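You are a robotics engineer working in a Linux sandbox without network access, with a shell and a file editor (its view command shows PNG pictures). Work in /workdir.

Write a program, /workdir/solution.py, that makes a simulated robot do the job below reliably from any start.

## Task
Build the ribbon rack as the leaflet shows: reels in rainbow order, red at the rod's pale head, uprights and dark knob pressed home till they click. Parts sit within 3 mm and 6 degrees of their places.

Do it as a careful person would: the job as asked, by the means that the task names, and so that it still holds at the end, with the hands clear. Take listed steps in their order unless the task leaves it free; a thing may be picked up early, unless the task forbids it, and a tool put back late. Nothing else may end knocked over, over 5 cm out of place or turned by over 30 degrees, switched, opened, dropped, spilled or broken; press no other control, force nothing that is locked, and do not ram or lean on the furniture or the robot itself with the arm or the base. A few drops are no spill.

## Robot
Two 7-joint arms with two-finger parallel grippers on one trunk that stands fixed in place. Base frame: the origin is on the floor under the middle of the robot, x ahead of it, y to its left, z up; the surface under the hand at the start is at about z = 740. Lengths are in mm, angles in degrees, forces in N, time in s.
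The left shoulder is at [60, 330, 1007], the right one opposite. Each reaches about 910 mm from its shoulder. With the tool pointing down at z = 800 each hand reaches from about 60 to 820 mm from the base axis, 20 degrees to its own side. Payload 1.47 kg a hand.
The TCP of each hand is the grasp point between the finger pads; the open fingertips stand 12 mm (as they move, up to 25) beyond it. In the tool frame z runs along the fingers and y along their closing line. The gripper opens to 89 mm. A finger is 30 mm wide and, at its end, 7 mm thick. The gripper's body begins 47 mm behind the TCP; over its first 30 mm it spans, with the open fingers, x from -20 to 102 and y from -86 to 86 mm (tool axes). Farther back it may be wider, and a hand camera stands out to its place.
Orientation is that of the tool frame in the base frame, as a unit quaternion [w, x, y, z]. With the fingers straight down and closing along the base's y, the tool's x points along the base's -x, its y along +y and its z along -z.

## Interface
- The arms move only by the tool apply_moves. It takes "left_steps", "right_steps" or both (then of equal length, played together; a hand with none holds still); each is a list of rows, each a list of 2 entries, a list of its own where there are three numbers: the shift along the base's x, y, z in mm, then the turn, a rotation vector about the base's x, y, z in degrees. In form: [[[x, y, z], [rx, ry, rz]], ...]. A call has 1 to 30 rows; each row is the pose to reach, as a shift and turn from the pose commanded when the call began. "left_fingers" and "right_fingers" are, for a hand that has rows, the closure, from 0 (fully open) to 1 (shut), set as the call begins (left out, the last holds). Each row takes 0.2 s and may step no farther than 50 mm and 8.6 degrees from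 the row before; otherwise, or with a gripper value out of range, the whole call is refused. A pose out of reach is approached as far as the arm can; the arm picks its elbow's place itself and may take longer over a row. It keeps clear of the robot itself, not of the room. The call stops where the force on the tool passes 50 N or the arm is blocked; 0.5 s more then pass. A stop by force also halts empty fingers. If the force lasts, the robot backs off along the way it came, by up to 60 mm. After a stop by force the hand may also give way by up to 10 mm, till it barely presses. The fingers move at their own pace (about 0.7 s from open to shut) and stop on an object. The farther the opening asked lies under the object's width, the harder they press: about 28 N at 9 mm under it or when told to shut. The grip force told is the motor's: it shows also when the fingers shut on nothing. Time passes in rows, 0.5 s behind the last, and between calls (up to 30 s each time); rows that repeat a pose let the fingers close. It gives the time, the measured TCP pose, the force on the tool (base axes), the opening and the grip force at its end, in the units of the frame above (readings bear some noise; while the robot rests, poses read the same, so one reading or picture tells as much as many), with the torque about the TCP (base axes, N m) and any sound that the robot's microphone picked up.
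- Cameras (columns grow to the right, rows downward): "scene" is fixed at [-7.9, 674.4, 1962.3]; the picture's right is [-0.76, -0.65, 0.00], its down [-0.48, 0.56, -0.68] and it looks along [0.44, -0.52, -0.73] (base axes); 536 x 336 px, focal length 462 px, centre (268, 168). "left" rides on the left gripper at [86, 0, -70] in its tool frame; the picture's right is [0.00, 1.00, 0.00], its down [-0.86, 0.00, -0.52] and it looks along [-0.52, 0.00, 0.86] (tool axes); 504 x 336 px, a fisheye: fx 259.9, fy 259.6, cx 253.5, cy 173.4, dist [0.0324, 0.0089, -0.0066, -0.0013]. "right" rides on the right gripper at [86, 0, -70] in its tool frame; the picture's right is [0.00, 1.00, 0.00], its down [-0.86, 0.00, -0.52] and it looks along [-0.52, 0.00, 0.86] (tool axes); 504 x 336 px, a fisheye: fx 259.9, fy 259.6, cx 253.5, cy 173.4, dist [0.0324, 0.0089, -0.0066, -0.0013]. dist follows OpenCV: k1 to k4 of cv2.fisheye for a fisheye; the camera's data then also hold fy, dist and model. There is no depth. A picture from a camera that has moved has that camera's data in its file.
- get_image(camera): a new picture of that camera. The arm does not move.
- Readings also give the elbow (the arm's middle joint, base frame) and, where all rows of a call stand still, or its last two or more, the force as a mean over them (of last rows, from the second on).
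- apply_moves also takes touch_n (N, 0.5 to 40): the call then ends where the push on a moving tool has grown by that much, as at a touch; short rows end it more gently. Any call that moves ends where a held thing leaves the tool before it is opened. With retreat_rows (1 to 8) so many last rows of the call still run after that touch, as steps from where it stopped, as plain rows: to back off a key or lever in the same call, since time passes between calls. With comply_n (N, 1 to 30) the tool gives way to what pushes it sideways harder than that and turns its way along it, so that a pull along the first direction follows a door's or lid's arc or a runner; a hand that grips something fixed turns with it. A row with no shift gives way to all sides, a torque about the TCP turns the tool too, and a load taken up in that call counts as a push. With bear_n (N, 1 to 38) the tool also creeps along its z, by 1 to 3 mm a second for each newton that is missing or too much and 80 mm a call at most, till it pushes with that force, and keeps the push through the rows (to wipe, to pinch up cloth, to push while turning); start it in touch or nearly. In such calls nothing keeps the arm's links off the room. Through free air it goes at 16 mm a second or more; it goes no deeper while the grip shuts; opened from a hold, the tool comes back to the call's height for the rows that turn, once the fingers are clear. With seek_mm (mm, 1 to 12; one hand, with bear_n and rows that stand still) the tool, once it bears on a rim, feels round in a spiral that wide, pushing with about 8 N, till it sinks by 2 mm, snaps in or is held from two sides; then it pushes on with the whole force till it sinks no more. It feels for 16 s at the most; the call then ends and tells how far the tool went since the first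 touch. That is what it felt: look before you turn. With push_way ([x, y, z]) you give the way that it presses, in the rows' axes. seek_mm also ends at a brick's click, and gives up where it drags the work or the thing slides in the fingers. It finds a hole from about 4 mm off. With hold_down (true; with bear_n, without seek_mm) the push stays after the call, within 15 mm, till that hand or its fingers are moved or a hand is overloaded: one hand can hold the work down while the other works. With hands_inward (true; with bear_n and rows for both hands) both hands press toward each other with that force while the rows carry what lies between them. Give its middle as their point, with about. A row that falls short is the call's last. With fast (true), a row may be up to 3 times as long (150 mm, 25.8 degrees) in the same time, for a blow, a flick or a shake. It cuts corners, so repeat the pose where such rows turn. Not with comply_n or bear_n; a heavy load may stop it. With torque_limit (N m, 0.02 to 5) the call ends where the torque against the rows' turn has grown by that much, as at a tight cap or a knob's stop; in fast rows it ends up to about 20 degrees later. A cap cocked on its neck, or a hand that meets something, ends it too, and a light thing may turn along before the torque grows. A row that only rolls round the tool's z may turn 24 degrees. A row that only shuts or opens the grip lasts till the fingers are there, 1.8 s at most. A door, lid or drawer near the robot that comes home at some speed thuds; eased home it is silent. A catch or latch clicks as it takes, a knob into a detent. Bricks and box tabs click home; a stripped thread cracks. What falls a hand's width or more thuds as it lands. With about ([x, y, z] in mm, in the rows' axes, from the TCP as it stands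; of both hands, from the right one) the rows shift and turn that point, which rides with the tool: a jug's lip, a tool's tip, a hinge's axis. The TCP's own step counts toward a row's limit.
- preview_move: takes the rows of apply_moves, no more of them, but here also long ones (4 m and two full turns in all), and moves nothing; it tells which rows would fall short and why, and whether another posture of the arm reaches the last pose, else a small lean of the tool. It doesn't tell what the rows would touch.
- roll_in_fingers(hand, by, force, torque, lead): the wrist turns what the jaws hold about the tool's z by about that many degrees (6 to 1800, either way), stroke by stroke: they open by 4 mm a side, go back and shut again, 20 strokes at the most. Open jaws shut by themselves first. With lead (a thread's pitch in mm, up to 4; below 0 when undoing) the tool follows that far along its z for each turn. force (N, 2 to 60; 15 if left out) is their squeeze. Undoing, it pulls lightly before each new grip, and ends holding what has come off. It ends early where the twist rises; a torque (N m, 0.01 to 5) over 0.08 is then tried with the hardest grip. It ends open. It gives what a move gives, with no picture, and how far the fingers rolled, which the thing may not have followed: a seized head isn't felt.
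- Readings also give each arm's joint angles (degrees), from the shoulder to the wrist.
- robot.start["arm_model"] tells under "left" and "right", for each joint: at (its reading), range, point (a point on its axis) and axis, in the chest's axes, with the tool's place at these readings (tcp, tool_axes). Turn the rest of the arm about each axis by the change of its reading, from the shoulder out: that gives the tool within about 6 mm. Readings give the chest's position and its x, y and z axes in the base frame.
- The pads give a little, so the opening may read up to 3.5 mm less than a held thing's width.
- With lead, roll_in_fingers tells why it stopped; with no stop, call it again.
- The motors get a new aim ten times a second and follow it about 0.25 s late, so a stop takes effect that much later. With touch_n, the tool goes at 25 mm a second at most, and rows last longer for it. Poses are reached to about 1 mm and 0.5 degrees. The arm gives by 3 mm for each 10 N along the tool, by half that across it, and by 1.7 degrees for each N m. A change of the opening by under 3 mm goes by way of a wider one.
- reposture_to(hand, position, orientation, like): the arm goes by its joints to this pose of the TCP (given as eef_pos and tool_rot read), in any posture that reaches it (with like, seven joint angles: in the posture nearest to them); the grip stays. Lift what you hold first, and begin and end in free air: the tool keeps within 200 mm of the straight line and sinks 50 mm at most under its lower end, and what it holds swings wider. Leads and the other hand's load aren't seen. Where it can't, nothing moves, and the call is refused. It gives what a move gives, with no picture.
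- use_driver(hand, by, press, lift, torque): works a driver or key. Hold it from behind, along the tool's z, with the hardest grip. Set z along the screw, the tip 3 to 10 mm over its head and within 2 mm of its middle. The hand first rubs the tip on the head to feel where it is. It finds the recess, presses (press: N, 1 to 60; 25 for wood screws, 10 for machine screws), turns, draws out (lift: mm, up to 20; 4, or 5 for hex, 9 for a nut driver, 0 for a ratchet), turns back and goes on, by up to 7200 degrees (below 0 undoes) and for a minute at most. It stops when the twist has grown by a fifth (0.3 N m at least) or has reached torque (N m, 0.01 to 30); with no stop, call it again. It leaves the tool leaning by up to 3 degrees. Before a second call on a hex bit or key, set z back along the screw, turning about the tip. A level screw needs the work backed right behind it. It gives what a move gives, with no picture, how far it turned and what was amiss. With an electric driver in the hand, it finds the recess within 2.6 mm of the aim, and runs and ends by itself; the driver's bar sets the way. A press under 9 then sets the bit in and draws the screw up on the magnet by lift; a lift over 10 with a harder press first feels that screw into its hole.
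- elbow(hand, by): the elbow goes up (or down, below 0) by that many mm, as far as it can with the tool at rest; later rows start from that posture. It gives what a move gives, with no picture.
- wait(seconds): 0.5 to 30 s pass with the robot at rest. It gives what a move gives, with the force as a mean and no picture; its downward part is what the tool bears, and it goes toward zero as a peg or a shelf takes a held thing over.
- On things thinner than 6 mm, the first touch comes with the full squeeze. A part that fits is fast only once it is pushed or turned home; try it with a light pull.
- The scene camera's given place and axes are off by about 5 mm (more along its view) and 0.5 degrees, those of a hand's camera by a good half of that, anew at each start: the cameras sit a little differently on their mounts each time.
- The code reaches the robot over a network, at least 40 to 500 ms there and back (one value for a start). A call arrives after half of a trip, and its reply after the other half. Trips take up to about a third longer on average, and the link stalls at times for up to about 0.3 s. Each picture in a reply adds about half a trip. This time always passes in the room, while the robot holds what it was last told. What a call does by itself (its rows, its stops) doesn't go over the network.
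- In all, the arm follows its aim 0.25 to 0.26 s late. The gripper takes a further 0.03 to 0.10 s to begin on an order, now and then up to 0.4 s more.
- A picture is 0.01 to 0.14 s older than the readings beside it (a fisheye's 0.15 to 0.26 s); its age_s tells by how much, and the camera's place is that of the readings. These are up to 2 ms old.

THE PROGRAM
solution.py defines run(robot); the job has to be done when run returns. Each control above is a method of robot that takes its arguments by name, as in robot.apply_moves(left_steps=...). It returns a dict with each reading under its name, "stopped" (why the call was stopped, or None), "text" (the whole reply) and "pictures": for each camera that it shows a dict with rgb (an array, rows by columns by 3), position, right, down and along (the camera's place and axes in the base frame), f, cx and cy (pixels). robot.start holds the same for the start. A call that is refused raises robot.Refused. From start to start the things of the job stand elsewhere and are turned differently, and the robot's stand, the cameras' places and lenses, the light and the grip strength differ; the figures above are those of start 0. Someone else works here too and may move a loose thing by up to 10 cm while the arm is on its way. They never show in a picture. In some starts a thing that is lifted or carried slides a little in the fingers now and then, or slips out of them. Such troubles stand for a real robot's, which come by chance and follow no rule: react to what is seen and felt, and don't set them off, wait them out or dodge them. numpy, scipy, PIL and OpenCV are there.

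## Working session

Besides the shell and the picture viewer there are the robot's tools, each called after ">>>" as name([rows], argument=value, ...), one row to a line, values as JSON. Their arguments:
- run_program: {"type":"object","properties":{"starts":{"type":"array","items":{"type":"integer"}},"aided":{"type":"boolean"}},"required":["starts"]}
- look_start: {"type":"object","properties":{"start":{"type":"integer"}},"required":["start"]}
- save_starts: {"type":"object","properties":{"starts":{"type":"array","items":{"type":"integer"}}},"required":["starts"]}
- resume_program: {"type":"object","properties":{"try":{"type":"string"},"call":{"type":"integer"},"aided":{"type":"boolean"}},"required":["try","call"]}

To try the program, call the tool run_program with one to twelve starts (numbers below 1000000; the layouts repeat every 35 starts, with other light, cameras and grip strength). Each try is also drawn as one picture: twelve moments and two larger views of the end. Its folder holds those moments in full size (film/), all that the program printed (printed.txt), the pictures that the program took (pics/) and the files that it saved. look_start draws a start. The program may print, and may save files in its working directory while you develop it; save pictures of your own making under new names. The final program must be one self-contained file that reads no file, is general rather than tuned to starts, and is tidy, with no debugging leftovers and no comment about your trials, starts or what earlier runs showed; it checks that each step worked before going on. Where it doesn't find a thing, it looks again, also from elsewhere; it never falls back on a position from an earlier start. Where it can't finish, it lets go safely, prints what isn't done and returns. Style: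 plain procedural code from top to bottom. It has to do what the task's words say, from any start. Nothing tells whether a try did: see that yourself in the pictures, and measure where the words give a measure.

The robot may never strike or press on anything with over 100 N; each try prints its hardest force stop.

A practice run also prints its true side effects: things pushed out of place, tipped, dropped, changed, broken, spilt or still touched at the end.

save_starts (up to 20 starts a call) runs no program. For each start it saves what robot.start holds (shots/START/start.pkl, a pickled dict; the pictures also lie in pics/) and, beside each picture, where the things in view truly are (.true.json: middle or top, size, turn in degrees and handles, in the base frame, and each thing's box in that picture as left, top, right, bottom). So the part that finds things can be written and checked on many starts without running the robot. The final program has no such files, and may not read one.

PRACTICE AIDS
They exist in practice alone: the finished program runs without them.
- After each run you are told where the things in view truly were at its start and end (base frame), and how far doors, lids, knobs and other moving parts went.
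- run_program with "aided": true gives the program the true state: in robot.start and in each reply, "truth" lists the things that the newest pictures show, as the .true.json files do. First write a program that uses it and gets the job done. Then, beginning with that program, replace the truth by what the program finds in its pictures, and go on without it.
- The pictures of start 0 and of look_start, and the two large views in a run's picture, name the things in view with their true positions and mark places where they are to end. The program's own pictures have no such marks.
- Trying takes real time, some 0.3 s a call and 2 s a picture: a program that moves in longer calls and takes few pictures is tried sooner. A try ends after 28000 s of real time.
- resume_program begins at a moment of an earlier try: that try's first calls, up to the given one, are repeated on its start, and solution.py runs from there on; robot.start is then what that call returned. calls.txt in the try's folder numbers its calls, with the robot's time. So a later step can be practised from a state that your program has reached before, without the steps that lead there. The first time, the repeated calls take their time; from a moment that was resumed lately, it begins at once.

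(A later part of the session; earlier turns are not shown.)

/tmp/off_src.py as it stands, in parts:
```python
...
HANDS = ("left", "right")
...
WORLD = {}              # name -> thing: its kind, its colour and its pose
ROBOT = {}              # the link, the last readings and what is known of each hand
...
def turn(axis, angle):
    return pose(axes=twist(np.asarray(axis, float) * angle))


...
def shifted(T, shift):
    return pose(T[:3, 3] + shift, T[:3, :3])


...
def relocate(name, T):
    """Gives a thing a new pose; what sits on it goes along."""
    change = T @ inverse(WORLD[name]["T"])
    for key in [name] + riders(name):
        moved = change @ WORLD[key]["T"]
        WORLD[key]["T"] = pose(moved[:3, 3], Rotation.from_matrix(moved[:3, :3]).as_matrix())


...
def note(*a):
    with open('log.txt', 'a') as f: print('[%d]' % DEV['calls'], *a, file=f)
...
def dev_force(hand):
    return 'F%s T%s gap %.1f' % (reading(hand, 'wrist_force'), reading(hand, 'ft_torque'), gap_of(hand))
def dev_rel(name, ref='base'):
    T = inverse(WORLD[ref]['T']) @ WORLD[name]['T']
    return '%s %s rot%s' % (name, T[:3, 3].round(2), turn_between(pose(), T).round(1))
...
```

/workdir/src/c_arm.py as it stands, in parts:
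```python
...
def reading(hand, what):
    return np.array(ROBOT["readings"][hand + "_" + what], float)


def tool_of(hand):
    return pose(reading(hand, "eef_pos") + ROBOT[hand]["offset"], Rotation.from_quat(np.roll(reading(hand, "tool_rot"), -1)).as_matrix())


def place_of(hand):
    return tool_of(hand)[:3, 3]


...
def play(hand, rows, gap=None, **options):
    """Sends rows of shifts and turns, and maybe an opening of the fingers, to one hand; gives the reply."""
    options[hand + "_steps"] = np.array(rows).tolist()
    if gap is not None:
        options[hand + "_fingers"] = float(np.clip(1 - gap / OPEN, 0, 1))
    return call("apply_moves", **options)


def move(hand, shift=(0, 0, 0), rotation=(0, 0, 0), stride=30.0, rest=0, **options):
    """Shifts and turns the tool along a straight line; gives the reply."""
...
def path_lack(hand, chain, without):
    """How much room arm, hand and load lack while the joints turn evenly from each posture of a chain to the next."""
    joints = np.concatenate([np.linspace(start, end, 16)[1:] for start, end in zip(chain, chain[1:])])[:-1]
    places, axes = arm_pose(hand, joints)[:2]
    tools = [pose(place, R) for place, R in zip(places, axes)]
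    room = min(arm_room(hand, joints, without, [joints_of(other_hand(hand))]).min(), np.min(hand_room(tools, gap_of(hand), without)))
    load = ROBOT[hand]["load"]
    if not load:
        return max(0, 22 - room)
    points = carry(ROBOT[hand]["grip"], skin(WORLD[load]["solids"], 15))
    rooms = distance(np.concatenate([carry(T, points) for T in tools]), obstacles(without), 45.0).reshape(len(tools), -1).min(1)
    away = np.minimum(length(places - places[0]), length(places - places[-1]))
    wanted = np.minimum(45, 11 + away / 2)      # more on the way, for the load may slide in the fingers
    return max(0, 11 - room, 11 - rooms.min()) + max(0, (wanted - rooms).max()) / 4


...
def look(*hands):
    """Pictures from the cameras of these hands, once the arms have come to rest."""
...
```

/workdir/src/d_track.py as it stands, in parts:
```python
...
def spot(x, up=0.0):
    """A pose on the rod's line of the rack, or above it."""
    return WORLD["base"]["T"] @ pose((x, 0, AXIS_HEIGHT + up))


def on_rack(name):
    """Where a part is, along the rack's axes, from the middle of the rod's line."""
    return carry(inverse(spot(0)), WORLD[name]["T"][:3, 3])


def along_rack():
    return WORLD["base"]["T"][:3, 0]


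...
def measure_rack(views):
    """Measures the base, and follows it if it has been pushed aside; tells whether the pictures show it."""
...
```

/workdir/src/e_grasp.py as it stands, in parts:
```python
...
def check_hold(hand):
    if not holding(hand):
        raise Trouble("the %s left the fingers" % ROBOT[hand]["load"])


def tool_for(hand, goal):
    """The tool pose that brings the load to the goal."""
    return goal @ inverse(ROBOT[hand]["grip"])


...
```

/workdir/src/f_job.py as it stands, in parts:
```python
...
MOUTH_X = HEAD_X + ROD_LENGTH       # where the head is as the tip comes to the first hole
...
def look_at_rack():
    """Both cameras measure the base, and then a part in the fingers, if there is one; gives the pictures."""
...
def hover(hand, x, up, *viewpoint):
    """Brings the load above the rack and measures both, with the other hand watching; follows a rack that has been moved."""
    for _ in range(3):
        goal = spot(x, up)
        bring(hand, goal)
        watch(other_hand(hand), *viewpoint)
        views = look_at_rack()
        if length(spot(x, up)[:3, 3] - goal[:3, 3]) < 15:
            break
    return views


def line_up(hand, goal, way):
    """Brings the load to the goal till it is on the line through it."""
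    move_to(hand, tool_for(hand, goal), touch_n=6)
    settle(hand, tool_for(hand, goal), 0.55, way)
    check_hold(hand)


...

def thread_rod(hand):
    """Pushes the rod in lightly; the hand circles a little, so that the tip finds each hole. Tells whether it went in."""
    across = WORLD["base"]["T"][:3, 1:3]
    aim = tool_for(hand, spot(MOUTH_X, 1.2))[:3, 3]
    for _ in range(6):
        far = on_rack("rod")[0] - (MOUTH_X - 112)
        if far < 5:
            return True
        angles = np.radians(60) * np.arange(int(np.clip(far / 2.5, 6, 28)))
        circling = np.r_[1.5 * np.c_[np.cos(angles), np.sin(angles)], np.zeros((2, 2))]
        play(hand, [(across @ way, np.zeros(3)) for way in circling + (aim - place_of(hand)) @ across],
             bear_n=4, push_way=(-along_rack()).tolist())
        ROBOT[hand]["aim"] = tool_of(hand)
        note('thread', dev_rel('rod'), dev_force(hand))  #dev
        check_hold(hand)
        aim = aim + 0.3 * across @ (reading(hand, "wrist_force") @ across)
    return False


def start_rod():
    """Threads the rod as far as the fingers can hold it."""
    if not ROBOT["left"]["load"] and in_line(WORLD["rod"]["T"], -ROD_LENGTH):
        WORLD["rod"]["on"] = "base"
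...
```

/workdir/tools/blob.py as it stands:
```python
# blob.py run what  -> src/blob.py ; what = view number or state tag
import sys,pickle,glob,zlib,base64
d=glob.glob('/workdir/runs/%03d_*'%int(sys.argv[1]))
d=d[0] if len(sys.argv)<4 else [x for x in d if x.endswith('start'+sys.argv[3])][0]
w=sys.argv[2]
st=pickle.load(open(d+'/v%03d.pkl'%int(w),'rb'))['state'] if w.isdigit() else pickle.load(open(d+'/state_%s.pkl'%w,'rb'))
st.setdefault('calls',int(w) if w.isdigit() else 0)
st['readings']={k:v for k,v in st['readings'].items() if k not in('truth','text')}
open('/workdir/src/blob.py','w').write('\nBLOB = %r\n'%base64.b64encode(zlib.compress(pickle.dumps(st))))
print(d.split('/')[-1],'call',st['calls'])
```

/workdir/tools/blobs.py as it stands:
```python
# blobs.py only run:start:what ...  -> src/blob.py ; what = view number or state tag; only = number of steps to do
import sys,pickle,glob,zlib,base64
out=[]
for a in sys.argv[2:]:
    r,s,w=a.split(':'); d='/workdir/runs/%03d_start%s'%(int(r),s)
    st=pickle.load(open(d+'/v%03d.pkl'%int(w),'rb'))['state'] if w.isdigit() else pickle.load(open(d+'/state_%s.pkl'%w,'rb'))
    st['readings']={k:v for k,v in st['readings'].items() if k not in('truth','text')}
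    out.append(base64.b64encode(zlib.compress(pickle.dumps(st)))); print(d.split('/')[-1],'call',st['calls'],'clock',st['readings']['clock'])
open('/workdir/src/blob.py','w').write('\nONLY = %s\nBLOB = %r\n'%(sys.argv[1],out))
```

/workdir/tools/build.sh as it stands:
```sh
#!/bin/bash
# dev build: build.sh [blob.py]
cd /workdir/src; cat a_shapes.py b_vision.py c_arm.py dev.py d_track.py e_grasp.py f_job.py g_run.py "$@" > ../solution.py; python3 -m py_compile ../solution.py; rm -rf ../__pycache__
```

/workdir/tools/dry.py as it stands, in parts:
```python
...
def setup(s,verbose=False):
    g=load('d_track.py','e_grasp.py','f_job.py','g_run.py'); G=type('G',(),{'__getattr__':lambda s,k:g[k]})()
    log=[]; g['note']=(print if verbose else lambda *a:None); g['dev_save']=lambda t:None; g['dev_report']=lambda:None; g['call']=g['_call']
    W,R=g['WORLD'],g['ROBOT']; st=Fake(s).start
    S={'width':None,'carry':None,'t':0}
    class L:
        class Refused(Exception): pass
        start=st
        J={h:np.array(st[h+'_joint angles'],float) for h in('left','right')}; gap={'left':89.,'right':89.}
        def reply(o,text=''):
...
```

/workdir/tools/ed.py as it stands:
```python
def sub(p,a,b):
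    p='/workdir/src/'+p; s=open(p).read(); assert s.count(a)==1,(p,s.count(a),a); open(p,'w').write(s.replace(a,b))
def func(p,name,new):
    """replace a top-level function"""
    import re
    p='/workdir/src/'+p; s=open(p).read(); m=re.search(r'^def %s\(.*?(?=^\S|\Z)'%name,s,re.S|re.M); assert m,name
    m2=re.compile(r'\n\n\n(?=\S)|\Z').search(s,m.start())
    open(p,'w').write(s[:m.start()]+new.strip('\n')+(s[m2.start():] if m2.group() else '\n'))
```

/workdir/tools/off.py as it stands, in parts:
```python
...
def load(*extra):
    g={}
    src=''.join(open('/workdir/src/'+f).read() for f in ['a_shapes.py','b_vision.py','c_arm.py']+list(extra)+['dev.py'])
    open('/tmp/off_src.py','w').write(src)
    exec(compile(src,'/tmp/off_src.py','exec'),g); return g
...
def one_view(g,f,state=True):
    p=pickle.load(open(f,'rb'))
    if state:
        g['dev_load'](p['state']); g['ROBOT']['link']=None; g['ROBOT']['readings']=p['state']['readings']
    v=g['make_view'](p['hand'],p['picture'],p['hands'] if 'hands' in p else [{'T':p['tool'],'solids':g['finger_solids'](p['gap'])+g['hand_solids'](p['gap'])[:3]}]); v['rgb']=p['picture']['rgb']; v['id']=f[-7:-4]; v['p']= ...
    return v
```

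```bash
cd /workdir; export OMP_NUM_THREADS=1 OPENBLAS_NUM_THREADS=1; python3 - <<'EOF'
import sys; sys.path.insert(0,'tools')
from ed import *
func('f_job.py','thread_rod','''def thread_rod(hand):
    """Pushes the rod in lightly; the hand circles a little, so that the tip finds each hole. Tells whether it went in."""
    look_at_rack()
    line_up(hand, spot(min(MOUTH_X, on_rack("rod")[0]) + 4, 1), along_rack())
    across = WORLD["base"]["T"][:3, 1:3]
    aim = tool_for(hand, spot(MOUTH_X, 1.2))[:3, 3]
    for _ in range(6):
        far = on_rack("rod")[0] - (MOUTH_X - 112)
        if far < 5:
            break
        angles = np.radians(60) * np.arange(int(np.clip(far / 2.5, 6, 28)))
        circling = np.r_[1.5 * np.c_[np.cos(angles), np.sin(angles)], np.zeros((2, 2))]
        play(hand, [(across @ way, np.zeros(3)) for way in circling + (aim - place_of(hand)) @ across],
             bear_n=4, push_way=(-along_rack()).tolist())
        ROBOT[hand]["aim"] = tool_of(hand)
        note('thread', dev_rel('rod'), dev_force(hand))  #dev
        check_hold(hand)
        aim = aim + 0.3 * across @ (reading(hand, "wrist_force") @ across)
    measure_rack(look(*HANDS))      # the rod may have pushed the rack along
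    note('threaded', dev_rel('rod'))  #dev
    return on_rack("rod")[0] < MOUTH_X - 92
''')
sub('f_job.py','''    for _ in range(3):
        look_at_rack()
        line_up(hand, spot(min(MOUTH_X, on_rack("rod")[0]) + 4, 1), along_rack())
        if thread_rod(hand):
            break
    else:
        move(hand, along_rack() * (MOUTH_X + 15''','''    try:
        threaded = any(thread_rod(hand) for _ in range(3))
    except Trouble:
        check_hold(hand)
        threaded = False
    if not threaded:
        move(hand, along_rack() * (MOUTH_X + 15''')
EOF
cat > /tmp/p1.py <<'EOF'
import sys; sys.path.insert(0,'/workdir/tools')
from off import *
import numpy as np
os.chdir('/tmp')
g=load('d_track.py','e_grasp.py','f_job.py'); g['note']=print
v=one_view(g,'/workdir/runs/035_start145/v313.pkl')
R=g['ROBOT']; W=g['WORLD']
R['readings']['left_joint angles']=[-1.7, 27.9, -0.8, 95.4, 34.7, 62.9, -110.2]
a,b=np.array([56.5, 33.7, -3.4, 95.9, -43.7, 79.4, 133.4]),np.array([14.1, 34.9, 0.8, 93.0, 50.0, 52.8, 72.9])
J=np.linspace(a,b,16); P,Rr,_,_=g['arm_pose']('right',J)
pts=g['carry'](R['right']['grip'],g['skin'](W['knob']['solids'],5))
print([round(g['distance'](g['carry'](g['pose'](p,r),pts),g['obstacles'](['knob'])).min()) for p,r in zip(P,Rr)])
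g['routes_between']('right',a,g['tool_of']('right'),b,['knob'])
EOF
python3 /tmp/p1.py; cat tools/dry.py | head -60
```

```text
[86, 68, 53, 40, 31, 24, 21, 20, 22, 27, 33, 42, 41, 23, 19, 33]
routes knob [3.0, 2.7, 2.6, 25.0, 26.0, 27.0, 28.0]
"""kinematic dry run: dry.py starts..."""
import sys; sys.path.insert(0,'/workdir/tools')
from tworld import *
from scipy.spatial.transform import Rotation
import time
def setup(s,verbose=False):
    g=load('d_track.py','e_grasp.py','f_job.py','g_run.py'); G=type('G',(),{'__getattr__':lambda s,k:g[k]})()
    log=[]; g['note']=(print if verbose else lambda *a:None); g['dev_save']=lambda t:None; g['dev_report']=lambda:None; g['call']=g['_call']
    W,R=g['WORLD'],g['ROBOT']; st=Fake(s).start
    S={'width':None,'carry':None,'t':0}
    class L:
        class Refused(Exception): pass
        start=st
        J={h:np.array(st[h+'_joint angles'],float) for h in('left','right')}; gap={'left':89.,'right':89.}
        def reply(o,text=''):
            r={'text':text,'stopped':None}
            for h in o.J:
                p,Rm=G.arm_pose(h,o.J[h][None])[:2]
                r.update({h+'_eef_pos':p[0],h+'_tool_rot':np.roll(Rotation.from_matrix(Rm[0]).as_quat(),1),h+'_joint angles':o.J[h].copy(),h+'_finger_gap':o.gap[h],h+'_grip_force':0,h+'_wrist_force':[0,0,0],h+'_ft_torque':[0,0,0]})
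            return r
        def track(o,h,Js,kind):
            ld=R[h]['load']; P,Rm=G.arm_pose(h,Js)[:2]
            if kind=='swing' and S.get('step'):
                room=G.path_room(h,Js[0],Js[-1],[ld] if ld else [])
                if room<6: log.append('tight %s %s %.0f (arms %.0f, ends %s) @%s'%(h,ld,room,G.arms_apart(h,Js,[o.J[G.other_hand(h)]]).min(),G.arms_apart(h,Js[[0,-1]],[o.J[G.other_hand(h)]]).round(),S.get('step')))
            elif S.get('step'):
                room=G.arm_room(h,Js,[ld] if ld else [],[o.J[G.other_hand(h)]]).min()
                if room<3: log.append('armtight %s %.0f @%s'%(h,room,S.get('step')))
            if ld:
                c=np.array([G.carry(G.pose(p,r)@R[h]['grip'],(0,0,0)) for p,r in zip(P,Rm)])
                e=S.setdefault('c',{}).setdefault(ld,{'far':0,'top':0,'swings':0,'deg':0,'minx':1e9})
                e['far']+=G.length(np.diff(c,axis=0)).sum(); e['top']=max(e['top'],c[:,2].max()-749); e['minx']=min(e['minx'],c[:,0].min())
                if kind=='swing': e['swings']+=1; e['deg']+=np.abs(Js[-1]-Js[0]).max()
        def wait(o,**k): return o.reply()
        def reposture_to(o,hand,position,orientation,like):
            T=G.pose(position,Rotation.from_quat(np.roll(orientation,-1)).as_matrix())
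            j,m=G.solve_arm(hand,T[None],np.array([like]),20)
            if m[0]>1: raise L.Refused('reach')
            S['t']+=1; o.track(hand,np.linspace(o.J[hand],j[0],12),'swing'); o.J[hand]=j[0]; return o.reply()
        def apply_moves(o,**k):
            h='left' if 'left_steps' in k else 'right'; text=''
            p,Rm=G.arm_pose(h,o.J[h][None])[:2]; T0=G.pose(p[0],Rm[0]); Js=[o.J[h]]; rows=k[h+'_steps']
            if h+'_fingers' in k:
                want=89*(1-k[h+'_fingers']); o.gap[h]=max(want,S['width']) if S['width'] and want<o.gap[h] and want<S['width']-5 and S['hand']==h else want
                if o.gap[h]!=want: S['width']=None
            if 'bear_n' in k:
                ld=R[h]['load']; way=np.array(k['push_way'])
                far=G.on_rack(ld)[2] if way[2]<-.9 else min(50,2*len(rows)) if ld=='rod' else G.KNOB_X-G.on_rack(ld)[0]
                if way[2]<-.9 and (ld=='base' or G.length(G.on_rack(ld)[1:2])>10): far=35
                rows=[[way*far*u,[0,0,0]] for u in(.3,.6,1)]; text='heard: snap' if 'seek_mm' in k else ''
            for sh,ro in rows:
                j,m=G.solve_arm(h,G.pose(T0[:3,3]+sh,G.twist(np.array(ro,float))@T0[:3,:3])[None],Js[-1][None],8); Js.append(j[0])
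            j,m=G.solve_arm(h,G.pose(T0[:3,3]+sh,G.twist(np.array(ro,float))@T0[:3,:3])[None],Js[-1][None],20); Js[-1]=j[0]
            if m[0]>1: log.append('short %s %.0f @%s'%(h,m[0],S.get('step')))
            o.track(h,np.array(Js),'rows'); o.J[h]=Js[-1]; return o.reply(text)
    link=L()
    def survey():
        keep=dict(R); tworld(g,s); R.update(keep); R['readings']=link.reply()
        if s==9: W['base']['T']=W['base']['T']@G.turn(G.X,8)
        for h in link.J: R[h]['aim']=G.tool_of(h)
```

```bash
cd /workdir; python3 - <<'EOF'
import sys; sys.path.insert(0,'tools')
from ed import *
sub('c_arm.py','''    load = ROBOT[hand]["load"]
    if not load:
        return max(0, 22 - room)
''','''    load, sag = ROBOT[hand]["load"], max(0, places[[0, -1], 2].min() - places[:, 2].min() - 30)
    if not load:
        return max(0, 22 - room) + sag / 5
''')
sub('c_arm.py','''    return max(0, 11 - room, 11 - rooms.min()) + max(0, (wanted - rooms).max()) / 4''','''    return max(0, 11 - room, 11 - rooms.min()) + max(0, *(wanted - rooms)) / 3 + sag / 5''')
EOF
python3 tools/blobs.py 9 35:136:s10 35:138:s12; tools/build.sh blob.py
```

```text
035_start136 call 309 clock 539.1
035_start138 call 354 clock 643.0
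```

>>> resume_program(try="035_start136", call=309)

```text
start 136: the program ran to its end; ended at 839 s after 166 calls; force stops 0; side effects: none; picture: runs/044_start136/film.png
truly, at the start (base frame, mm): ribbon rack base middle [717.0, 50.0, 769.0], turned 89.0 degrees; ribbon rod middle [552.0, 261.0, 774.0], turned 0.0 degrees; red ribbon reel middle [578.0, -257.0, 761.0], turned -74.0 degrees; orange ribbon reel middle [470.0, 26.0, 761.0], turned 12.0 degrees; yellow ribbon reel middle [748.0, -157.0, 761.0], turned -167.0 degrees; green ribbon reel middle [477.0, -203.0, 761.0], turned 158.0 degrees; blue ribbon reel middle [665.0, -308.0, 761.0], turned -77.0 degrees; purple ribbon reel middle [628.0, -140.0, 761.0], turned -90.0 degrees; walnut upright middle [723.0, 328.0, 790.0], turned -90.0 degrees; walnut upright middle [723.0, 272.0, 790.0], turned -90.0 degrees; walnut end knob middle [450.0, -87.0, 754.0], turned -119.0 degrees; rod cradle middle [553.0, 270.0, 762.0], turned -90.0 degrees; grey project board middle [623.0, 50.0, 744.0], turned -90.0 degrees; upright holder middle [723.0, 300.0, 758.0], turned -90.0 degrees
truly, at the end (base frame, mm): ribbon rack base middle [720.0, 44.0, 769.0], turned 88.0 degrees; ribbon rod middle [720.0, 47.0, 808.0], turned -2.0 degrees; red ribbon reel middle [721.0, 79.0, 808.0], turned 178.0 degrees; orange ribbon reel middle [470.0, 36.0, 761.0], turned 25.0 degrees; yellow ribbon reel middle [720.0, 54.0, 808.0], turned -2.0 degrees; green ribbon reel middle [720.0, 29.0, 808.0], turned 178.0 degrees; blue ribbon reel middle [719.0, 4.0, 808.0], turned -2.0 degrees; purple ribbon reel middle [718.0, -21.0, 808.0], turned 178.0 degrees; walnut upright middle [722.0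, 128.0, 792.0], turned -92.0 degrees; walnut upright middle [717.0, -41.0, 792.0], turned -92.0 degrees; walnut end knob middle [717.0, -57.0, 808.0], turned -2.0 degrees; rod cradle middle [553.0, 270.0, 762.0], turned -90.0 degrees; pink baby t-shirt middle [677.0, -446.0, 773.0]
Trouble with the base: the red reel cannot be made out on the rod
Trouble with the base: the red reel cannot be made out on the rod
Trouble with the base: the red reel cannot be made out on the rod
Trouble with the base: the red reel cannot be made out on the rod
Trouble with the base: the red reel cannot be made out on the rod
Trouble with the base: the red reel cannot be made out on the rod
Trouble with the base: the red reel cannot be made out on the rod
Trouble with the base: the red reel cannot be made out on the rod
Trouble with the base: the red reel cannot be made out on the rod
Not done: spread_reels (base), check_rack (base); the red reel cannot be made out on the rod.
```

>>> resume_program(try="035_start138", call=354)

```text
start 138: the program ran to its end; ended at 844 s after 126 calls; force stops 0; side effects: none; picture: runs/045_start138/film.png
truly, at the start (base frame, mm): ribbon rack base middle [598.0, 84.0, 769.0], turned -1.0 degrees; ribbon rod middle [552.0, 261.0, 774.0], turned 0.0 degrees; red ribbon reel middle [637.0, -302.0, 761.0], turned 162.0 degrees; orange ribbon reel middle [530.0, -15.0, 761.0], turned 101.0 degrees; yellow ribbon reel middle [723.0, -150.0, 761.0], turned -90.0 degrees; green ribbon reel middle [488.0, -222.0, 761.0], turned 53.0 degrees; blue ribbon reel middle [728.0, -250.0, 761.0], turned -90.0 degrees; purple ribbon reel middle [628.0, -140.0, 761.0], turned -90.0 degrees; walnut upright middle [723.0, 328.0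, 790.0], turned -90.0 degrees; walnut upright middle [723.0, 272.0, 790.0], turned -90.0 degrees; walnut end knob middle [404.0, 30.0, 749.0], turned 89.0 degrees; yellow baby t-shirt middle [676.0, 555.0, 772.0]; pink baby t-shirt middle [677.0, -446.0, 773.0]; grey project board middle [623.0, 50.0, 744.0], turned -90.0 degrees
truly, at the end (base frame, mm): ribbon rack base middle [640.0, 62.0, 769.0], turned -94.0 degrees; ribbon rod middle [640.0, 64.0, 808.0], turned -4.0 degrees; red ribbon reel middle [644.0, 127.0, 808.0], turned 176.0 degrees; orange ribbon reel middle [642.0, 102.0, 808.0], turned -4.0 degrees; yellow ribbon reel middle [641.0, 77.0, 808.0], turned 176.0 degrees; green ribbon reel middle [639.0, 48.0, 808.0], turned -4.0 degrees; blue ribbon reel middle [638.0, 23.0, 808.0], turned 176.0 degrees; purple ribbon reel middle [636.0, -3.0, 808.0], turned 176.0 degrees; walnut upright middle [645.0, 147.0, 792.0], turned -93.0 degrees; walnut upright middle [634.0, -23.0, 792.0], turned -94.0 degrees; walnut end knob middle [655.0, -69.0, 758.0], turned -31.0 degrees; rod cradle middle [553.0, 270.0, 762.0], turned -90.0 degrees; pink baby t-shirt middle [677.0, -446.0, 773.0]
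Trouble with the base: the knob cannot be made out on the rack
Trouble with the base: the knob cannot be made out on the rack
Trouble with the base: the knob cannot be made out on the rack
Trouble with the base: the knob cannot be made out on the rack
Trouble with the base: the knob cannot be made out on the rack
Trouble with the base: the knob cannot be made out on the rack
Trouble with the base: the knob cannot be made out on the rack
Trouble with the base: the knob cannot be made out on the rack
Trouble with the base: the knob cannot be made out on the rack
Not done: check_rack (base); the knob cannot be made out on the rack.
```

```bash
cd /workdir; grep "fit base\|by colour\|row\|slid\|pushed\|routes" runs/044_start136/log.txt | head -14 | cut -c1-200; echo; grep "fit base\|by colour\|row\|slid" runs/045_start138/log.txt | head -14| cut -c1-200; echo; for s in 137 139 140 141 142 143 144 146 147; do grep "row \[\|slid" runs/035_start$s/log.txt | cut -c1-170; echo; done
```

```text
[314] fit base q 0.60 1 by [-0.39 -4.46  0.13] [ 0.   -0.   -0.28]
[314] by colour [-14.92  -3.38  -0.02] [-0.01  0.    1.5 ]
[314] fit base q 0.81 1 by [-3.26  3.29 -0.97] [ 0.01 -0.   -1.53]
[314] fit base q 0.85 1 by [-0.01  0.02 -0.04] [ 0.   -0.   -0.01]
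[321] fit base q 0.82 1 by [-0.28  0.32  0.68] [ 0.   -0.   -0.29]
[322] pushed to 91.80563217759206 rod [89.76  0.07 59.46] rot[-0.  0. -0.]
[331] routes knob [0.0, 23.0, 24.0, 25.0, 26.0, 27.0, 28.0]
[337] fit base q 0.86 1 by [ 0.95 -0.39 -0.63] [ 0.   -0.   -0.04]
[350]    <350 apply_moves the right tool went since the first touch: [1.1, 8.2, 0.9] | heard: snap | stopped in row 4 (right hand): it sank and bears again, or is held from two sides; the commanded po
[362] fit base q 0.81 1 by [ 0.83  5.03 -0.33] [-0.    0.    0.21]
[370] fit base q 0.82 1 by [0.05 0.39 0.19] [ 0.   -0.   -0.05]
[375] fit base q 0.82 1 by [-0.3  -0.22  0.25] [-0.    0.    0.05]
[383] fit base q 0.80 1 by [ 0.59  0.08 -0.64] [ 0.  -0.  -0.2]
[388] fit base q 0.82 1 by [-0.39  0.01  0.25] [-0.    0.    0.18]

[361] fit base q 0.36 1 by [-5.55 -1.15  1.45] [ 0.   -0.   -3.11]
[361] by colour [9.01 2.96 0.  ] [-0. -0. -3.]
[361] fit base q 0.75 1 by [-2.42  3.23  0.61] [-0.   -0.   -1.06]
[361] fit base q 0.78 1 by [ 0.01 -0.04 -0.02] [-0.   -0.   -0.01]
[361] row [ 61.91  36.23  11.12 -14.22 -38.67 -64.9 ] eyes [array([141., 117., 181.]), array([-137.,   85.,  198.])]
[369] slid left 23.624830313844853 3.0 [ 0.1  -0.21 -0.1 ] F[0.4 0.3 0.2] T[-0.04  0.03 -0.03] gap 55.1
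[377] fit base q 0.83 1 by [-0.12 -0.03  0.27] [-0.   -0.    0.06]
[377] row [ 64.69  39.77  14.36 -13.83 -38.89 -64.92] eyes [array([142.,  89., 204.]), array([-118.,  100.,  198.])]
[380] fit base q 0.83 1 by [ 0.03  0.03 -0.03] [-0. -0. -0.]
[388] fit base q 0.77 1 by [ 0.03 -0.15  0.04] [-0.   -0.    0.02]
[393] fit base q 0.80 1 by [-0.19  0.36 -0.23] [-0.   -0.   -0.01]
[401] fit base q 0.78 1 by [ 0.09 -0.38  0.22] [-0.   -0.    0.05]
[406] fit base q 0.80 1 by [ 0.12  0.37 -0.33] [-0.   -0.   -0.07]
[413] fit base q 0.78 1 by [-0.01 -0.35  0.88] [-0.   -0.    0.03]

[317] row [ 61.68  36.61  11.51 -13.43 -38.41 -63.8 ] eyes [array([156., 110., 174.]), array([-121.,  105.,  198.])]
[323] slid left 24.01329561225772 2.5 [-1.02 -0.   -0.2 ] F[-0.4 -1.6  1. ] T[-0.03 -0.02  0.  ] gap 55.0
[330] row [ 64.23  39.17  13.94 -13.37 -38.51 -63.79] eyes [array([160., 111., 175.]), array([-121.,  105.,  198.])]

[332] row [ 68.5   43.4   18.4   -7.01 -31.48 -56.82] eyes [array([128., 129., 176.]), array([-124.,   98.,  195.])]
[340] slid left 55.899227807126294 -6.0 [-0.15  0.69 -0.6 ] F[ 0.3  2.5 -0.7] T[ 0.09 -0.01  0.  ] gap 54.7
[347] row [ 58.52  33.36   8.3  -17.07 -41.5  -66.56] eyes [array([114., 101., 200.]), array([-128.,   99.,  196.])]
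[355] slid left -4.567158895164539 5.5 [-0.44 -0.78 -0.4 ] F[ 0.6 -0.4  0. ] T[0.01 0.   0.04] gap 55.1
[362] row [ 65.05  39.88  14.76 -10.63 -40.93 -66.25] eyes [array([118., 101., 199.]), array([-127.,   99.,  196.])]
[372] slid left 1.8677350933913317 -2.0 [-0.15 -0.47 -0.2 ] F[-0.3 -0.2  0.3] T[-0.01  0.02  0.01] gap 55.4
[379] row [ 65.05  39.43  12.31 -13.22 -41.03 -66.46] eyes [array([118., 100., 200.]), array([-127.,   99.,  196.])]
[387] slid left -53.95624633225165 1.5 [ 0.26 -0.12 -0.  ] F[-1.   0.4 -0.4] T[0.01 0.04 0.04] gap 55.7
[395] row [ 64.97  39.23  12.21 -13.33 -39.04 -64.4 ] eyes [array([118., 100., 200.]), array([-123.,  103.,  196.])]

[323] row [ 60.72  35.63  10.3  -14.72 -39.4  -64.48] eyes [array([155., 110., 174.]), array([-147.,   87.,  200.])]
[331] slid right 22.796981168278727 3.5 [ 0.05 -0.1   0.2 ] F[ 1.5 -1.3  2.7] T[ 0.01 -0.01 -0.01] gap 56.0
[338] row [ 64.33  39.24  13.85 -14.33 -39.32 -64.5 ] eyes [array([155., 110., 174.]), array([-144.,   86.,  201.])]

[318] row [ 60.84  35.78  10.68 -14.88 -38.94 -64.18] eyes [array([139.,  89., 198.]), array([-143.,   89.,  198.])]
[325] slid left -2.3759206166630946 3.0 [-0.79  0.09  0.2 ] F[-0.3 -0.6 -1.3] T[-0.02  0.01 -0.01] gap 54.8
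[333] row [ 63.6   38.4   13.36 -12.52 -38.85 -64.21] eyes [array([139.,  89., 197.]), array([-143.,   89.,  198.])]

[337] row [ 61.1   36.14  11.02 -13.98 -38.78 -64.3 ] eyes [array([158., 113., 182.]), array([-121.,  101.,  201.])]
[344] slid left 23.52319762568532 3.0 [-0.69 -1.1  -0.5 ] F[ 0.4  0.  -0.7] T[ 0.   -0.02  0.  ] gap 55.0
[351] row [ 65.02  39.8   14.37 -14.37 -39.3  -64.42] eyes [array([143.,  89., 205.]), array([-121.,  101.,  201.])]

[353] row [ 58.68  33.57   8.4  -16.9  -41.16 -66.28] eyes [array([158., 113., 185.]), array([-169.,  111.,  177.])]
[362] slid right -4.402410402951489 5.0 [ 0.08 -0.9  -1.2 ] F[ 0.5 -0.1  0.1] T[ 0.02 -0.03 -0.02] gap 55.2
[369] row [ 64.41  39.49  14.35 -11.09 -40.78 -66.06] eyes [array([158., 113., 185.]), array([-164.,  109.,  176.])]
[377] slid right 1.4051038924710966 -1.5 [0.61 0.6  0.4 ] F[-0.1 -0.1 -0.7] T[0.01 0.   0.02] gap 55.7
[384] row [ 64.49  39.03  12.42 -13.21 -40.7  -66.14] eyes [array([158., 113., 185.]), array([-163.,  109.,  177.])]
[391] slid right -53.638170024870135 1.5 [-0.11 -0.6  -0.  ] F[-0.4 -0.2  0.2] T[-0.05  0.    0.01] gap 55.2
[398] row [ 64.58  39.01  12.53 -13.02 -38.66 -64.02] eyes [array([158., 113., 185.]), array([-164.,  109.,  177.])]

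[319] row [ 60.16  35.01   9.69 -15.36 -39.83 -65.31] eyes [array([135.,  85., 198.]), array([-139.,  132.,  171.])]
[326] slid left -2.8646835581276378 4.0 [-0.16  0.36 -0.2 ] F[-0.1  0.2  0.8] T[ 0.01 -0.02 -0.01] gap 55.1
[333] row [ 63.13  38.28  13.02 -12.16 -39.56 -64.73] eyes [array([141.,  85., 198.]), array([-139.,  132.,  172.])]
[340] slid left 75.63208034150728 2.0 [-0.68 -0.07 -1.1 ] F[ 0.5 -0.4 -0.6] T[ 0.    0.02 -0.03] gap 55.3
[347] row [ 64.71  38.08  12.81 -12.52 -39.7  -65.31] eyes [array([141.,  86., 199.]), array([-139.,  132.,  171.])]

[367] row [ 60.63  35.66  10.25 -14.88 -39.44 -64.64] eyes [array([157., 114., 178.]), array([-122.,  104.,  202.])]
[375] slid left -2.3794287472130904 3.5 [ 0.22 -0.8  -0.3 ] F[1.9 0.2 0.3] T[-0.01 -0.03  0.03] gap 55.4
[382] row [ 64.58  39.67  14.66 -10.97 -38.9  -64.39] eyes [array([160., 113., 178.]), array([-122.,  104.,  202.])]
[392] slid left 1.5329418963155064 -2.0 [ 0.09  0.1  -0.1 ] F[ 0.1 -0.1 -0.3] T[0. 0. 0.] gap 55.6
[399] row [ 64.57  39.21  12.43 -13.05 -38.92 -64.64] eyes [array([160., 114., 178.]), array([-122.,  104.,  202.])]

[325] row [ 59.86  34.69   9.64 -15.57 -40.08 -65.33] eyes [array([138.,  86., 203.]), array([-124.,  101.,  196.])]
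[333] slid left -3.071178783515421 4.0 [-0.35  0.2  -0.  ] F[-2.7 -1.1  3.3] T[ 0.    0.02 -0.01] gap 56.1
[340] row [ 63.74  38.78  13.61 -11.72 -39.86 -65.24] eyes [array([144.,  87., 204.]), array([-124.,  101.,  196.])]
```

```bash
cd /workdir; cat > src/t_shift.py <<'EOF'


import random
_take = take
SHIFTS = {'rng': None, 'done': set()}
def take(name, goals, hands):
    hand = _take(name, goals, hands)
    rng = SHIFTS['rng'] = SHIFTS['rng'] or random.Random(str(ROBOT['link'].start['left_joint angles']) + str(WORLD['red']['T'][0, 3]))
    if name != 'base' and name not in SHIFTS['done']:
        SHIFTS['done'].add(name)
        if rng.random() < (.5 if name in ('rod', 'knob') else .25):
            far, a = rng.choice([12, 25, 50, 80]), rng.uniform(0, 6.28)
            sh, ang = far * np.array([np.cos(a), np.sin(a), 0]), rng.uniform(-1, 1) * min(15, far / 3)
            relocate('base', shifted(WORLD['base']['T'] @ turn(Z, ang), sh))
            note('SHIFT', name, sh.round(), round(ang))
    return hand
EOF
tools/build.sh t_shift.py
```

```text
(no output)
```

>>> run_program(starts=[136,138,145,74,137,143,147,139], aided=true)

```text
start 136: the program ran to its end; ended at 556 s after 347 calls; force stops 0; side effects: none; picture: runs/046_start136/film.png
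truly, at the start (base frame, mm): ribbon rack base middle [717.0, 50.0, 769.0], turned 89.0 degrees; ribbon rod middle [552.0, 261.0, 774.0], turned 0.0 degrees; red ribbon reel middle [578.0, -257.0, 761.0], turned -74.0 degrees; orange ribbon reel middle [470.0, 26.0, 761.0], turned 12.0 degrees; yellow ribbon reel middle [748.0, -157.0, 761.0], turned -167.0 degrees; green ribbon reel middle [477.0, -203.0, 761.0], turned 158.0 degrees; blue ribbon reel middle [665.0, -308.0, 761.0], turned -77.0 degrees; purple ribbon reel middle [628.0, -140.0, 761.0], turned -90.0 degrees; walnut upright middle [723.0, 328.0, 790.0], turned -90.0 degrees; walnut upright middle [723.0, 272.0, 790.0], turned -90.0 degrees; walnut end knob middle [450.0, -87.0, 754.0], turned -119.0 degrees; rod cradle middle [553.0, 270.0, 762.0], turned -90.0 degrees; grey project board middle [623.0, 50.0, 744.0], turned -90.0 degrees; upright holder middle [723.0, 300.0, 758.0], turned -90.0 degrees
truly, at the end (base frame, mm): ribbon rack base middle [720.0, 55.0, 769.0], turned 89.0 degrees; ribbon rod middle [720.0, 59.0, 808.0], turned -1.0 degrees; red ribbon reel middle [721.0, 119.0, 808.0], turned 179.0 degrees; orange ribbon reel middle [720.0, 94.0, 808.0], turned -1.0 degrees; yellow ribbon reel middle [720.0, 69.0, 808.0], turned -1.0 degrees; green ribbon reel middle [719.0, 44.0, 808.0], turned 179.0 degrees; blue ribbon reel middle [719.0, 16.0, 808.0], turned -1.0 degrees; purple ribbon reel middle [718.0, -9.0, 808.0], turned 179.0 degrees; walnut upright middle [721.0, 140.0, 792.0], turned -91.0 degrees; walnut upright middle [718.0, -30.0, 792.0], turned -91.0 degrees; walnut end knob middle [718.0, -45.0, 808.0], turned -1.0 degrees; rod cradle middle [553.0, 270.0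, 762.0], turned -90.0 degrees; pink baby t-shirt middle [677.0, -446.0, 773.0]
The ribbon rack is built.

start 138: the program ran to its end; ended at 686 s after 393 calls; force stops 0; side effects: none; picture: runs/046_start138/film.png
truly, at the start (base frame, mm): ribbon rack base middle [598.0, 84.0, 769.0], turned -1.0 degrees; ribbon rod middle [552.0, 261.0, 774.0], turned 0.0 degrees; red ribbon reel middle [637.0, -302.0, 761.0], turned 162.0 degrees; orange ribbon reel middle [530.0, -15.0, 761.0], turned 101.0 degrees; yellow ribbon reel middle [723.0, -150.0, 761.0], turned -90.0 degrees; green ribbon reel middle [488.0, -222.0, 761.0], turned 53.0 degrees; blue ribbon reel middle [728.0, -250.0, 761.0], turned -90.0 degrees; purple ribbon reel middle [628.0, -140.0, 761.0], turned -90.0 degrees; walnut upright middle [723.0, 328.0, 790.0], turned -90.0 degrees; walnut upright middle [723.0, 272.0, 790.0], turned -90.0 degrees; walnut end knob middle [404.0, 30.0, 749.0], turned 89.0 degrees; yellow baby t-shirt middle [676.0, 555.0, 772.0]; pink baby t-shirt middle [677.0, -446.0, 773.0]; grey project board middle [623.0, 50.0, 744.0], turned -90.0 degrees
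truly, at the end (base frame, mm): ribbon rack base middle [646.0, 55.0, 769.0], turned -90.0 degrees; ribbon rod middle [646.0, 59.0, 808.0], turned 0.0 degrees; red ribbon reel middle [646.0, 119.0, 808.0], turned -180.0 degrees; orange ribbon reel middle [646.0, 94.0, 808.0], turned 0.0 degrees; yellow ribbon reel middle [646.0, 69.0, 808.0], turned -180.0 degrees; green ribbon reel middle [646.0, 41.0, 808.0], turned 0.0 degrees; blue ribbon reel middle [646.0, 16.0, 808.0], turned -180.0 degrees; purple ribbon reel middle [647.0, -10.0, 808.0], turned -180.0 degrees; walnut upright middle [645.0, 140.0, 792.0], turned -89.0 degrees; walnut upright middle [647.0, -30.0, 792.0], turned -90.0 degrees; walnut end knob middle [647.0, -46.0, 808.0], turned 0.0 degrees; rod cradle middle [553.0, 270.0, 762.0], turned -90.0 degrees; pink baby t-shirt middle [677.0, -446.0, 773.0]
The ribbon rack is built.

start 145: the program ran to its end; ended at 596 s after 394 calls; force stops 0; side effects: none; picture: runs/046_start145/film.png
truly, at the start (base frame, mm): ribbon rack base middle [659.0, 28.0, 769.0], turned 5.0 degrees; ribbon rod middle [552.0, 311.0, 774.0], turned 0.0 degrees; red ribbon reel middle [636.0, -246.0, 761.0], turned -90.0 degrees; orange ribbon reel middle [471.0, 64.0, 761.0], turned 101.0 degrees; yellow ribbon reel middle [723.0, -100.0, 761.0], turned -90.0 degrees; green ribbon reel middle [456.0, -157.0, 760.0], turned 149.0 degrees; blue ribbon reel middle [741.0, -172.0, 761.0], turned 8.0 degrees; purple ribbon reel middle [644.0, -93.0, 761.0], turned -66.0 degrees; walnut upright middle [723.0, 378.0, 790.0], turned -90.0 degrees; walnut upright middle [723.0, 322.0, 790.0], turned -90.0 degrees; walnut end knob middle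 [497.0, -26.0, 758.0], turned 26.0 degrees; grey project board middle [623.0, 100.0, 744.0], turned -90.0 degrees; rod cradle middle [553.0, 320.0, 762.0], turned -90.0 degrees; pink baby t-shirt middle [677.0, -397.0, 773.0]; upright holder middle [723.0, 350.0, 758.0], turned -90.0 degrees
truly, at the end (base frame, mm): ribbon rack base middle [647.0, 99.0, 769.0], turned -90.0 degrees; ribbon rod middle [647.0, 102.0, 808.0], turned 0.0 degrees; red ribbon reel middle [647.0, 162.0, 808.0], turned 180.0 degrees; orange ribbon reel middle [647.0, 137.0, 808.0], turned 0.0 degrees; yellow ribbon reel middle [647.0, 112.0, 808.0], turned 180.0 degrees; green ribbon reel middle [647.0, 84.0, 808.0], turned 180.0 degrees; blue ribbon reel middle [647.0, 59.0, 808.0], turned 0.0 degrees; purple ribbon reel middle [647.0, 34.0, 808.0], turned 180.0 degrees; walnut upright middle [647.0, 184.0, 792.0], turned -90.0 degrees; walnut upright middle [647.0, 14.0, 792.0], turned -90.0 degrees; walnut end knob middle [646.0, -2.0, 808.0], turned 0.0 degrees; rod cradle middle [553.0, 320.0, 762.0], turned -90.0 degrees; pink baby t-shirt middle [677.0, -397.0, 773.0]
The ribbon rack is built.

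start 74: the program ran to its end; ended at 655 s after 412 calls; force stops 0; side effects: none; picture: runs/046_start74/film.png
truly, at the start (base frame, mm): ribbon rack base middle [672.0, 29.0, 769.0], turned 75.0 degrees; ribbon rod middle [552.0, 261.0, 774.0], turned 0.0 degrees; red ribbon reel middle [576.0, -270.0, 761.0], turned 125.0 degrees; orange ribbon reel middle [538.0, 10.0, 761.0], turned -90.0 degrees; yellow ribbon reel middle [722.0, -161.0, 761.0], turned -111.0 degrees; green ribbon reel middle [484.0, -164.0, 761.0], turned 57.0 degrees; blue ribbon reel middle [728.0, -250.0, 761.0], turned -90.0 degrees; purple ribbon reel middle [628.0, -140.0, 761.0], turned -90.0 degrees; walnut upright middle [723.0, 328.0, 790.0], turned -90.0 degrees; walnut upright middle [723.0, 272.0, 790.0], turned -90.0 degrees; walnut end knob middle [449.0, -20.0, 749.0], turned -89.0 degrees; rod cradle middle [553.0, 270.0, 762.0], turned -90.0 degrees; grey project board middle [623.0, 50.0, 744.0], turned -90.0 degrees; upright holder middle [723.0, 300.0, 758.0], turned -90.0 degrees
truly, at the end (base frame, mm): ribbon rack base middle [678.0, 33.0, 769.0], turned 75.0 degrees; ribbon rod middle [679.0, 37.0, 808.0], turned -15.0 degrees; red ribbon reel middle [694.0, 96.0, 808.0], turned -15.0 degrees; orange ribbon reel middle [688.0, 71.0, 808.0], turned 165.0 degrees; yellow ribbon reel middle [681.0, 47.0, 808.0], turned 165.0 degrees; green ribbon reel middle [674.0, 19.0, 808.0], turned -15.0 degrees; blue ribbon reel middle [668.0, -5.0, 808.0], turned 165.0 degrees; purple ribbon reel middle [661.0, -29.0, 808.0], turned 165.0 degrees; walnut upright middle [699.0, 115.0, 792.0], turned -104.0 degrees; walnut upright middle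 [656.0, -49.0, 792.0], turned -105.0 degrees; walnut end knob middle [652.0, -64.0, 808.0], turned 165.0 degrees; rod cradle middle [552.0, 270.0, 762.0], turned -91.0 degrees; pink baby t-shirt middle [677.0, -446.0, 773.0]
Trouble with the knob: no hand could take the knob where it lay
The ribbon rack is built.

start 137: the program ran to its end; ended at 537 s after 351 calls; force stops 0; side effects: none; picture: runs/046_start137/film.png
truly, at the start (base frame, mm): ribbon rack base middle [663.0, 50.0, 769.0], turned -90.0 degrees; ribbon rod middle [552.0, 261.0, 774.0], turned 0.0 degrees; red ribbon reel middle [600.0, -278.0, 761.0], turned 118.0 degrees; orange ribbon reel middle [447.0, -24.0, 758.0], turned -65.0 degrees; yellow ribbon reel middle [728.0, -114.0, 761.0], turned -173.0 degrees; green ribbon reel middle [467.0, -205.0, 761.0], turned -170.0 degrees; blue ribbon reel middle [778.0, -289.0, 761.0], turned 46.0 degrees; purple ribbon reel middle [604.0, -165.0, 761.0], turned -105.0 degrees; walnut upright middle [723.0, 328.0, 790.0], turned -90.0 degrees; walnut upright middle [723.0, 272.0, 790.0], turned -90.0 degrees; walnut end knob middle [487.0, -92.0, 758.0], turned -93.0 degrees; rod cradle middle [553.0, 270.0, 762.0], turned -90.0 degrees; grey project board middle [623.0, 50.0, 744.0], turned -90.0 degrees; upright holder middle [723.0, 300.0, 758.0], turned -90.0 degrees; pink baby t-shirt middle [677.0, -446.0, 773.0]
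truly, at the end (base frame, mm): ribbon rack base middle [664.0, 52.0, 769.0], turned -90.0 degrees; ribbon rod middle [664.0, 55.0, 808.0], turned 0.0 degrees; red ribbon reel middle [664.0, 115.0, 808.0], turned 0.0 degrees; orange ribbon reel middle [664.0, 90.0, 808.0], turned 0.0 degrees; yellow ribbon reel middle [664.0, 65.0, 808.0], turned 0.0 degrees; green ribbon reel middle [664.0, 40.0, 808.0], turned -180.0 degrees; blue ribbon reel middle [665.0, 12.0, 808.0], turned 0.0 degrees; purple ribbon reel middle [665.0, -14.0, 808.0], turned -180.0 degrees; walnut upright middle [664.0, 137.0, 792.0], turned -90.0 degrees; walnut upright middle [665.0, -33.0, 792.0], turned -90.0 degrees; walnut end knob middle [665.0, -50.0, 808.0], turned -180.0 degrees; rod cradle middle [552.0, 270.0, 762.0], turned -90.0 degrees; pink baby t-shirt middle [677.0, -446.0, 773.0]
The ribbon rack is built.

start 143: the program ran to its end; ended at 719 s after 447 calls; force stops 0; side effects: none; picture: runs/046_start143/film.png
truly, at the start (base frame, mm): ribbon rack base middle [663.0, -50.0, 769.0], turned -90.0 degrees; ribbon rod middle [552.0, 161.0, 774.0], turned 0.0 degrees; red ribbon reel middle [706.0, -433.0, 757.0], turned 131.0 degrees; orange ribbon reel middle [441.0, -139.0, 757.0], turned 84.0 degrees; yellow ribbon reel middle [723.0, -250.0, 761.0], turned -90.0 degrees; green ribbon reel middle [511.0, -328.0, 761.0], turned 116.0 degrees; blue ribbon reel middle [728.0, -350.0, 761.0], turned -90.0 degrees; purple ribbon reel middle [628.0, -240.0, 761.0], turned -90.0 degrees; walnut upright middle [723.0, 228.0, 790.0], turned -90.0 degrees; walnut upright middle [723.0, 172.0, 790.0], turned -90.0 degrees; walnut end knob middle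 [561.0, -198.0, 758.0], turned 16.0 degrees; pink baby t-shirt middle [677.0, -547.0, 773.0]; rod cradle middle [553.0, 170.0, 762.0], turned -90.0 degrees; grey project board middle [623.0, -50.0, 744.0], turned -90.0 degrees
truly, at the end (base frame, mm): ribbon rack base middle [667.0, -36.0, 769.0], turned -91.0 degrees; ribbon rod middle [667.0, -33.0, 808.0], turned -1.0 degrees; red ribbon reel middle [668.0, 29.0, 808.0], turned 179.0 degrees; orange ribbon reel middle [668.0, 4.0, 808.0], turned 179.0 degrees; yellow ribbon reel middle [668.0, -23.0, 808.0], turned 179.0 degrees; green ribbon reel middle [667.0, -48.0, 808.0], turned 179.0 degrees; blue ribbon reel middle [667.0, -75.0, 808.0], turned 179.0 degrees; purple ribbon reel middle [667.0, -100.0, 808.0], turned 179.0 degrees; walnut upright middle [668.0, 49.0, 792.0], turned -91.0 degrees; walnut upright middle [666.0, -121.0, 792.0], turned -91.0 degrees; walnut end knob middle [666.0, -137.0, 808.0], turned -1.0 degrees; rod cradle middle [552.0, 170.0, 762.0], turned -90.0 degrees; yellow baby t-shirt middle [676.0, 454.0, 772.0]
Trouble with the upright 2: the left hand cannot reach where it has to go
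Trouble with the rod: the left hand cannot reach where it has to go
Trouble with the knob: the knob did not click on the rod
The ribbon rack is built.

start 147: the program ran to its end; ended at 664 s after 364 calls; force stops 0; side effects: none; picture: runs/046_start147/film.png
truly, at the start (base frame, mm): ribbon rack base middle [731.0, 65.0, 769.0], turned -91.0 degrees; ribbon rod middle [552.0, 261.0, 774.0], turned 0.0 degrees; red ribbon reel middle [597.0, -274.0, 761.0], turned -27.0 degrees; orange ribbon reel middle [472.0, -11.0, 761.0], turned -110.0 degrees; yellow ribbon reel middle [723.0, -127.0, 761.0], turned -76.0 degrees; green ribbon reel middle [492.0, -207.0, 761.0], turned -46.0 degrees; blue ribbon reel middle [776.0, -258.0, 761.0], turned -146.0 degrees; purple ribbon reel middle [628.0, -140.0, 761.0], turned -90.0 degrees; walnut upright middle [723.0, 328.0, 790.0], turned -90.0 degrees; walnut upright middle [723.0, 272.0, 790.0], turned -90.0 degrees; walnut end knob middle [429.0, -135.0, 749.0], turned 6.0 degrees; rod cradle middle [553.0, 270.0, 762.0], turned -90.0 degrees; grey project board middle [623.0, 50.0, 744.0], turned -90.0 degrees; pink baby t-shirt middle [677.0, -446.0, 773.0]; upright holder middle [723.0, 300.0, 758.0], turned -90.0 degrees
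truly, at the end (base frame, mm): ribbon rack base middle [733.0, 72.0, 769.0], turned -91.0 degrees; ribbon rod middle [733.0, 74.0, 808.0], turned -1.0 degrees; red ribbon reel middle [735.0, 135.0, 808.0], turned -1.0 degrees; orange ribbon reel middle [734.0, 110.0, 808.0], turned 179.0 degrees; yellow ribbon reel middle [734.0, 85.0, 808.0], turned 179.0 degrees; green ribbon reel middle [733.0, 60.0, 808.0], turned -1.0 degrees; blue ribbon reel middle [733.0, 32.0, 808.0], turned 179.0 degrees; purple ribbon reel middle [732.0, 6.0, 808.0], turned 179.0 degrees; walnut upright middle [735.0, 157.0, 792.0], turned -91.0 degrees; walnut upright middle [732.0, -13.0, 792.0], turned -91.0 degrees; walnut end knob middle [731.0, -30.0, 808.0], turned -1.0 degrees; rod cradle middle [553.0, 270.0, 762.0], turned -90.0 degrees; pink baby t-shirt middle [677.0, -446.0, 773.0]
The ribbon rack is built.

start 139: the program ran to its end; ended at 614 s after 378 calls; force stops 0; side effects: none; picture: runs/046_start139/film.png
truly, at the start (base frame, mm): ribbon rack base middle [684.0, 159.0, 769.0], turned 81.0 degrees; ribbon rod middle [552.0, 361.0, 774.0], turned 0.0 degrees; red ribbon reel middle [607.0, -208.0, 761.0], turned 165.0 degrees; orange ribbon reel middle [480.0, 83.0, 761.0], turned 9.0 degrees; yellow ribbon reel middle [723.0, -50.0, 761.0], turned -90.0 degrees; green ribbon reel middle [452.0, -98.0, 759.0], turned -139.0 degrees; blue ribbon reel middle [760.0, -192.0, 761.0], turned -161.0 degrees; purple ribbon reel middle [606.0, -40.0, 761.0], turned 54.0 degrees; walnut upright middle [723.0, 428.0, 790.0], turned -90.0 degrees; walnut upright middle [723.0, 372.0, 790.0], turned -90.0 degrees; walnut end knob middle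 [471.0, -1.0, 758.0], turned -55.0 degrees; grey project board middle [623.0, 150.0, 744.0], turned -90.0 degrees; rod cradle middle [553.0, 370.0, 762.0], turned -90.0 degrees
truly, at the end (base frame, mm): ribbon rack base middle [687.0, 164.0, 769.0], turned 82.0 degrees; ribbon rod middle [688.0, 168.0, 808.0], turned -8.0 degrees; red ribbon reel middle [697.0, 227.0, 808.0], turned 172.0 degrees; orange ribbon reel middle [693.0, 202.0, 808.0], turned -8.0 degrees; yellow ribbon reel middle [690.0, 178.0, 808.0], turned 172.0 degrees; green ribbon reel middle [686.0, 153.0, 808.0], turned 172.0 degrees; blue ribbon reel middle [682.0, 125.0, 808.0], turned 172.0 degrees; purple ribbon reel middle [678.0, 100.0, 808.0], turned -8.0 degrees; walnut upright middle [700.0, 248.0, 792.0], turned -99.0 degrees; walnut upright middle [675.0, 80.0, 792.0], turned -98.0 degrees; walnut end knob middle [673.0, 64.0, 808.0], turned -8.0 degrees; rod cradle middle [553.0, 370.0, 762.0], turned -90.0 degrees; pink baby t-shirt middle [677.0, -346.0, 773.0]; grey project board middle [623.0, 150.0, 744.0], turned -90.0 degrees
Trouble with the green: the right hand cannot reach where it has to go
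Trouble with the rod: the left hand cannot reach where it has to go
The ribbon rack is built.
```

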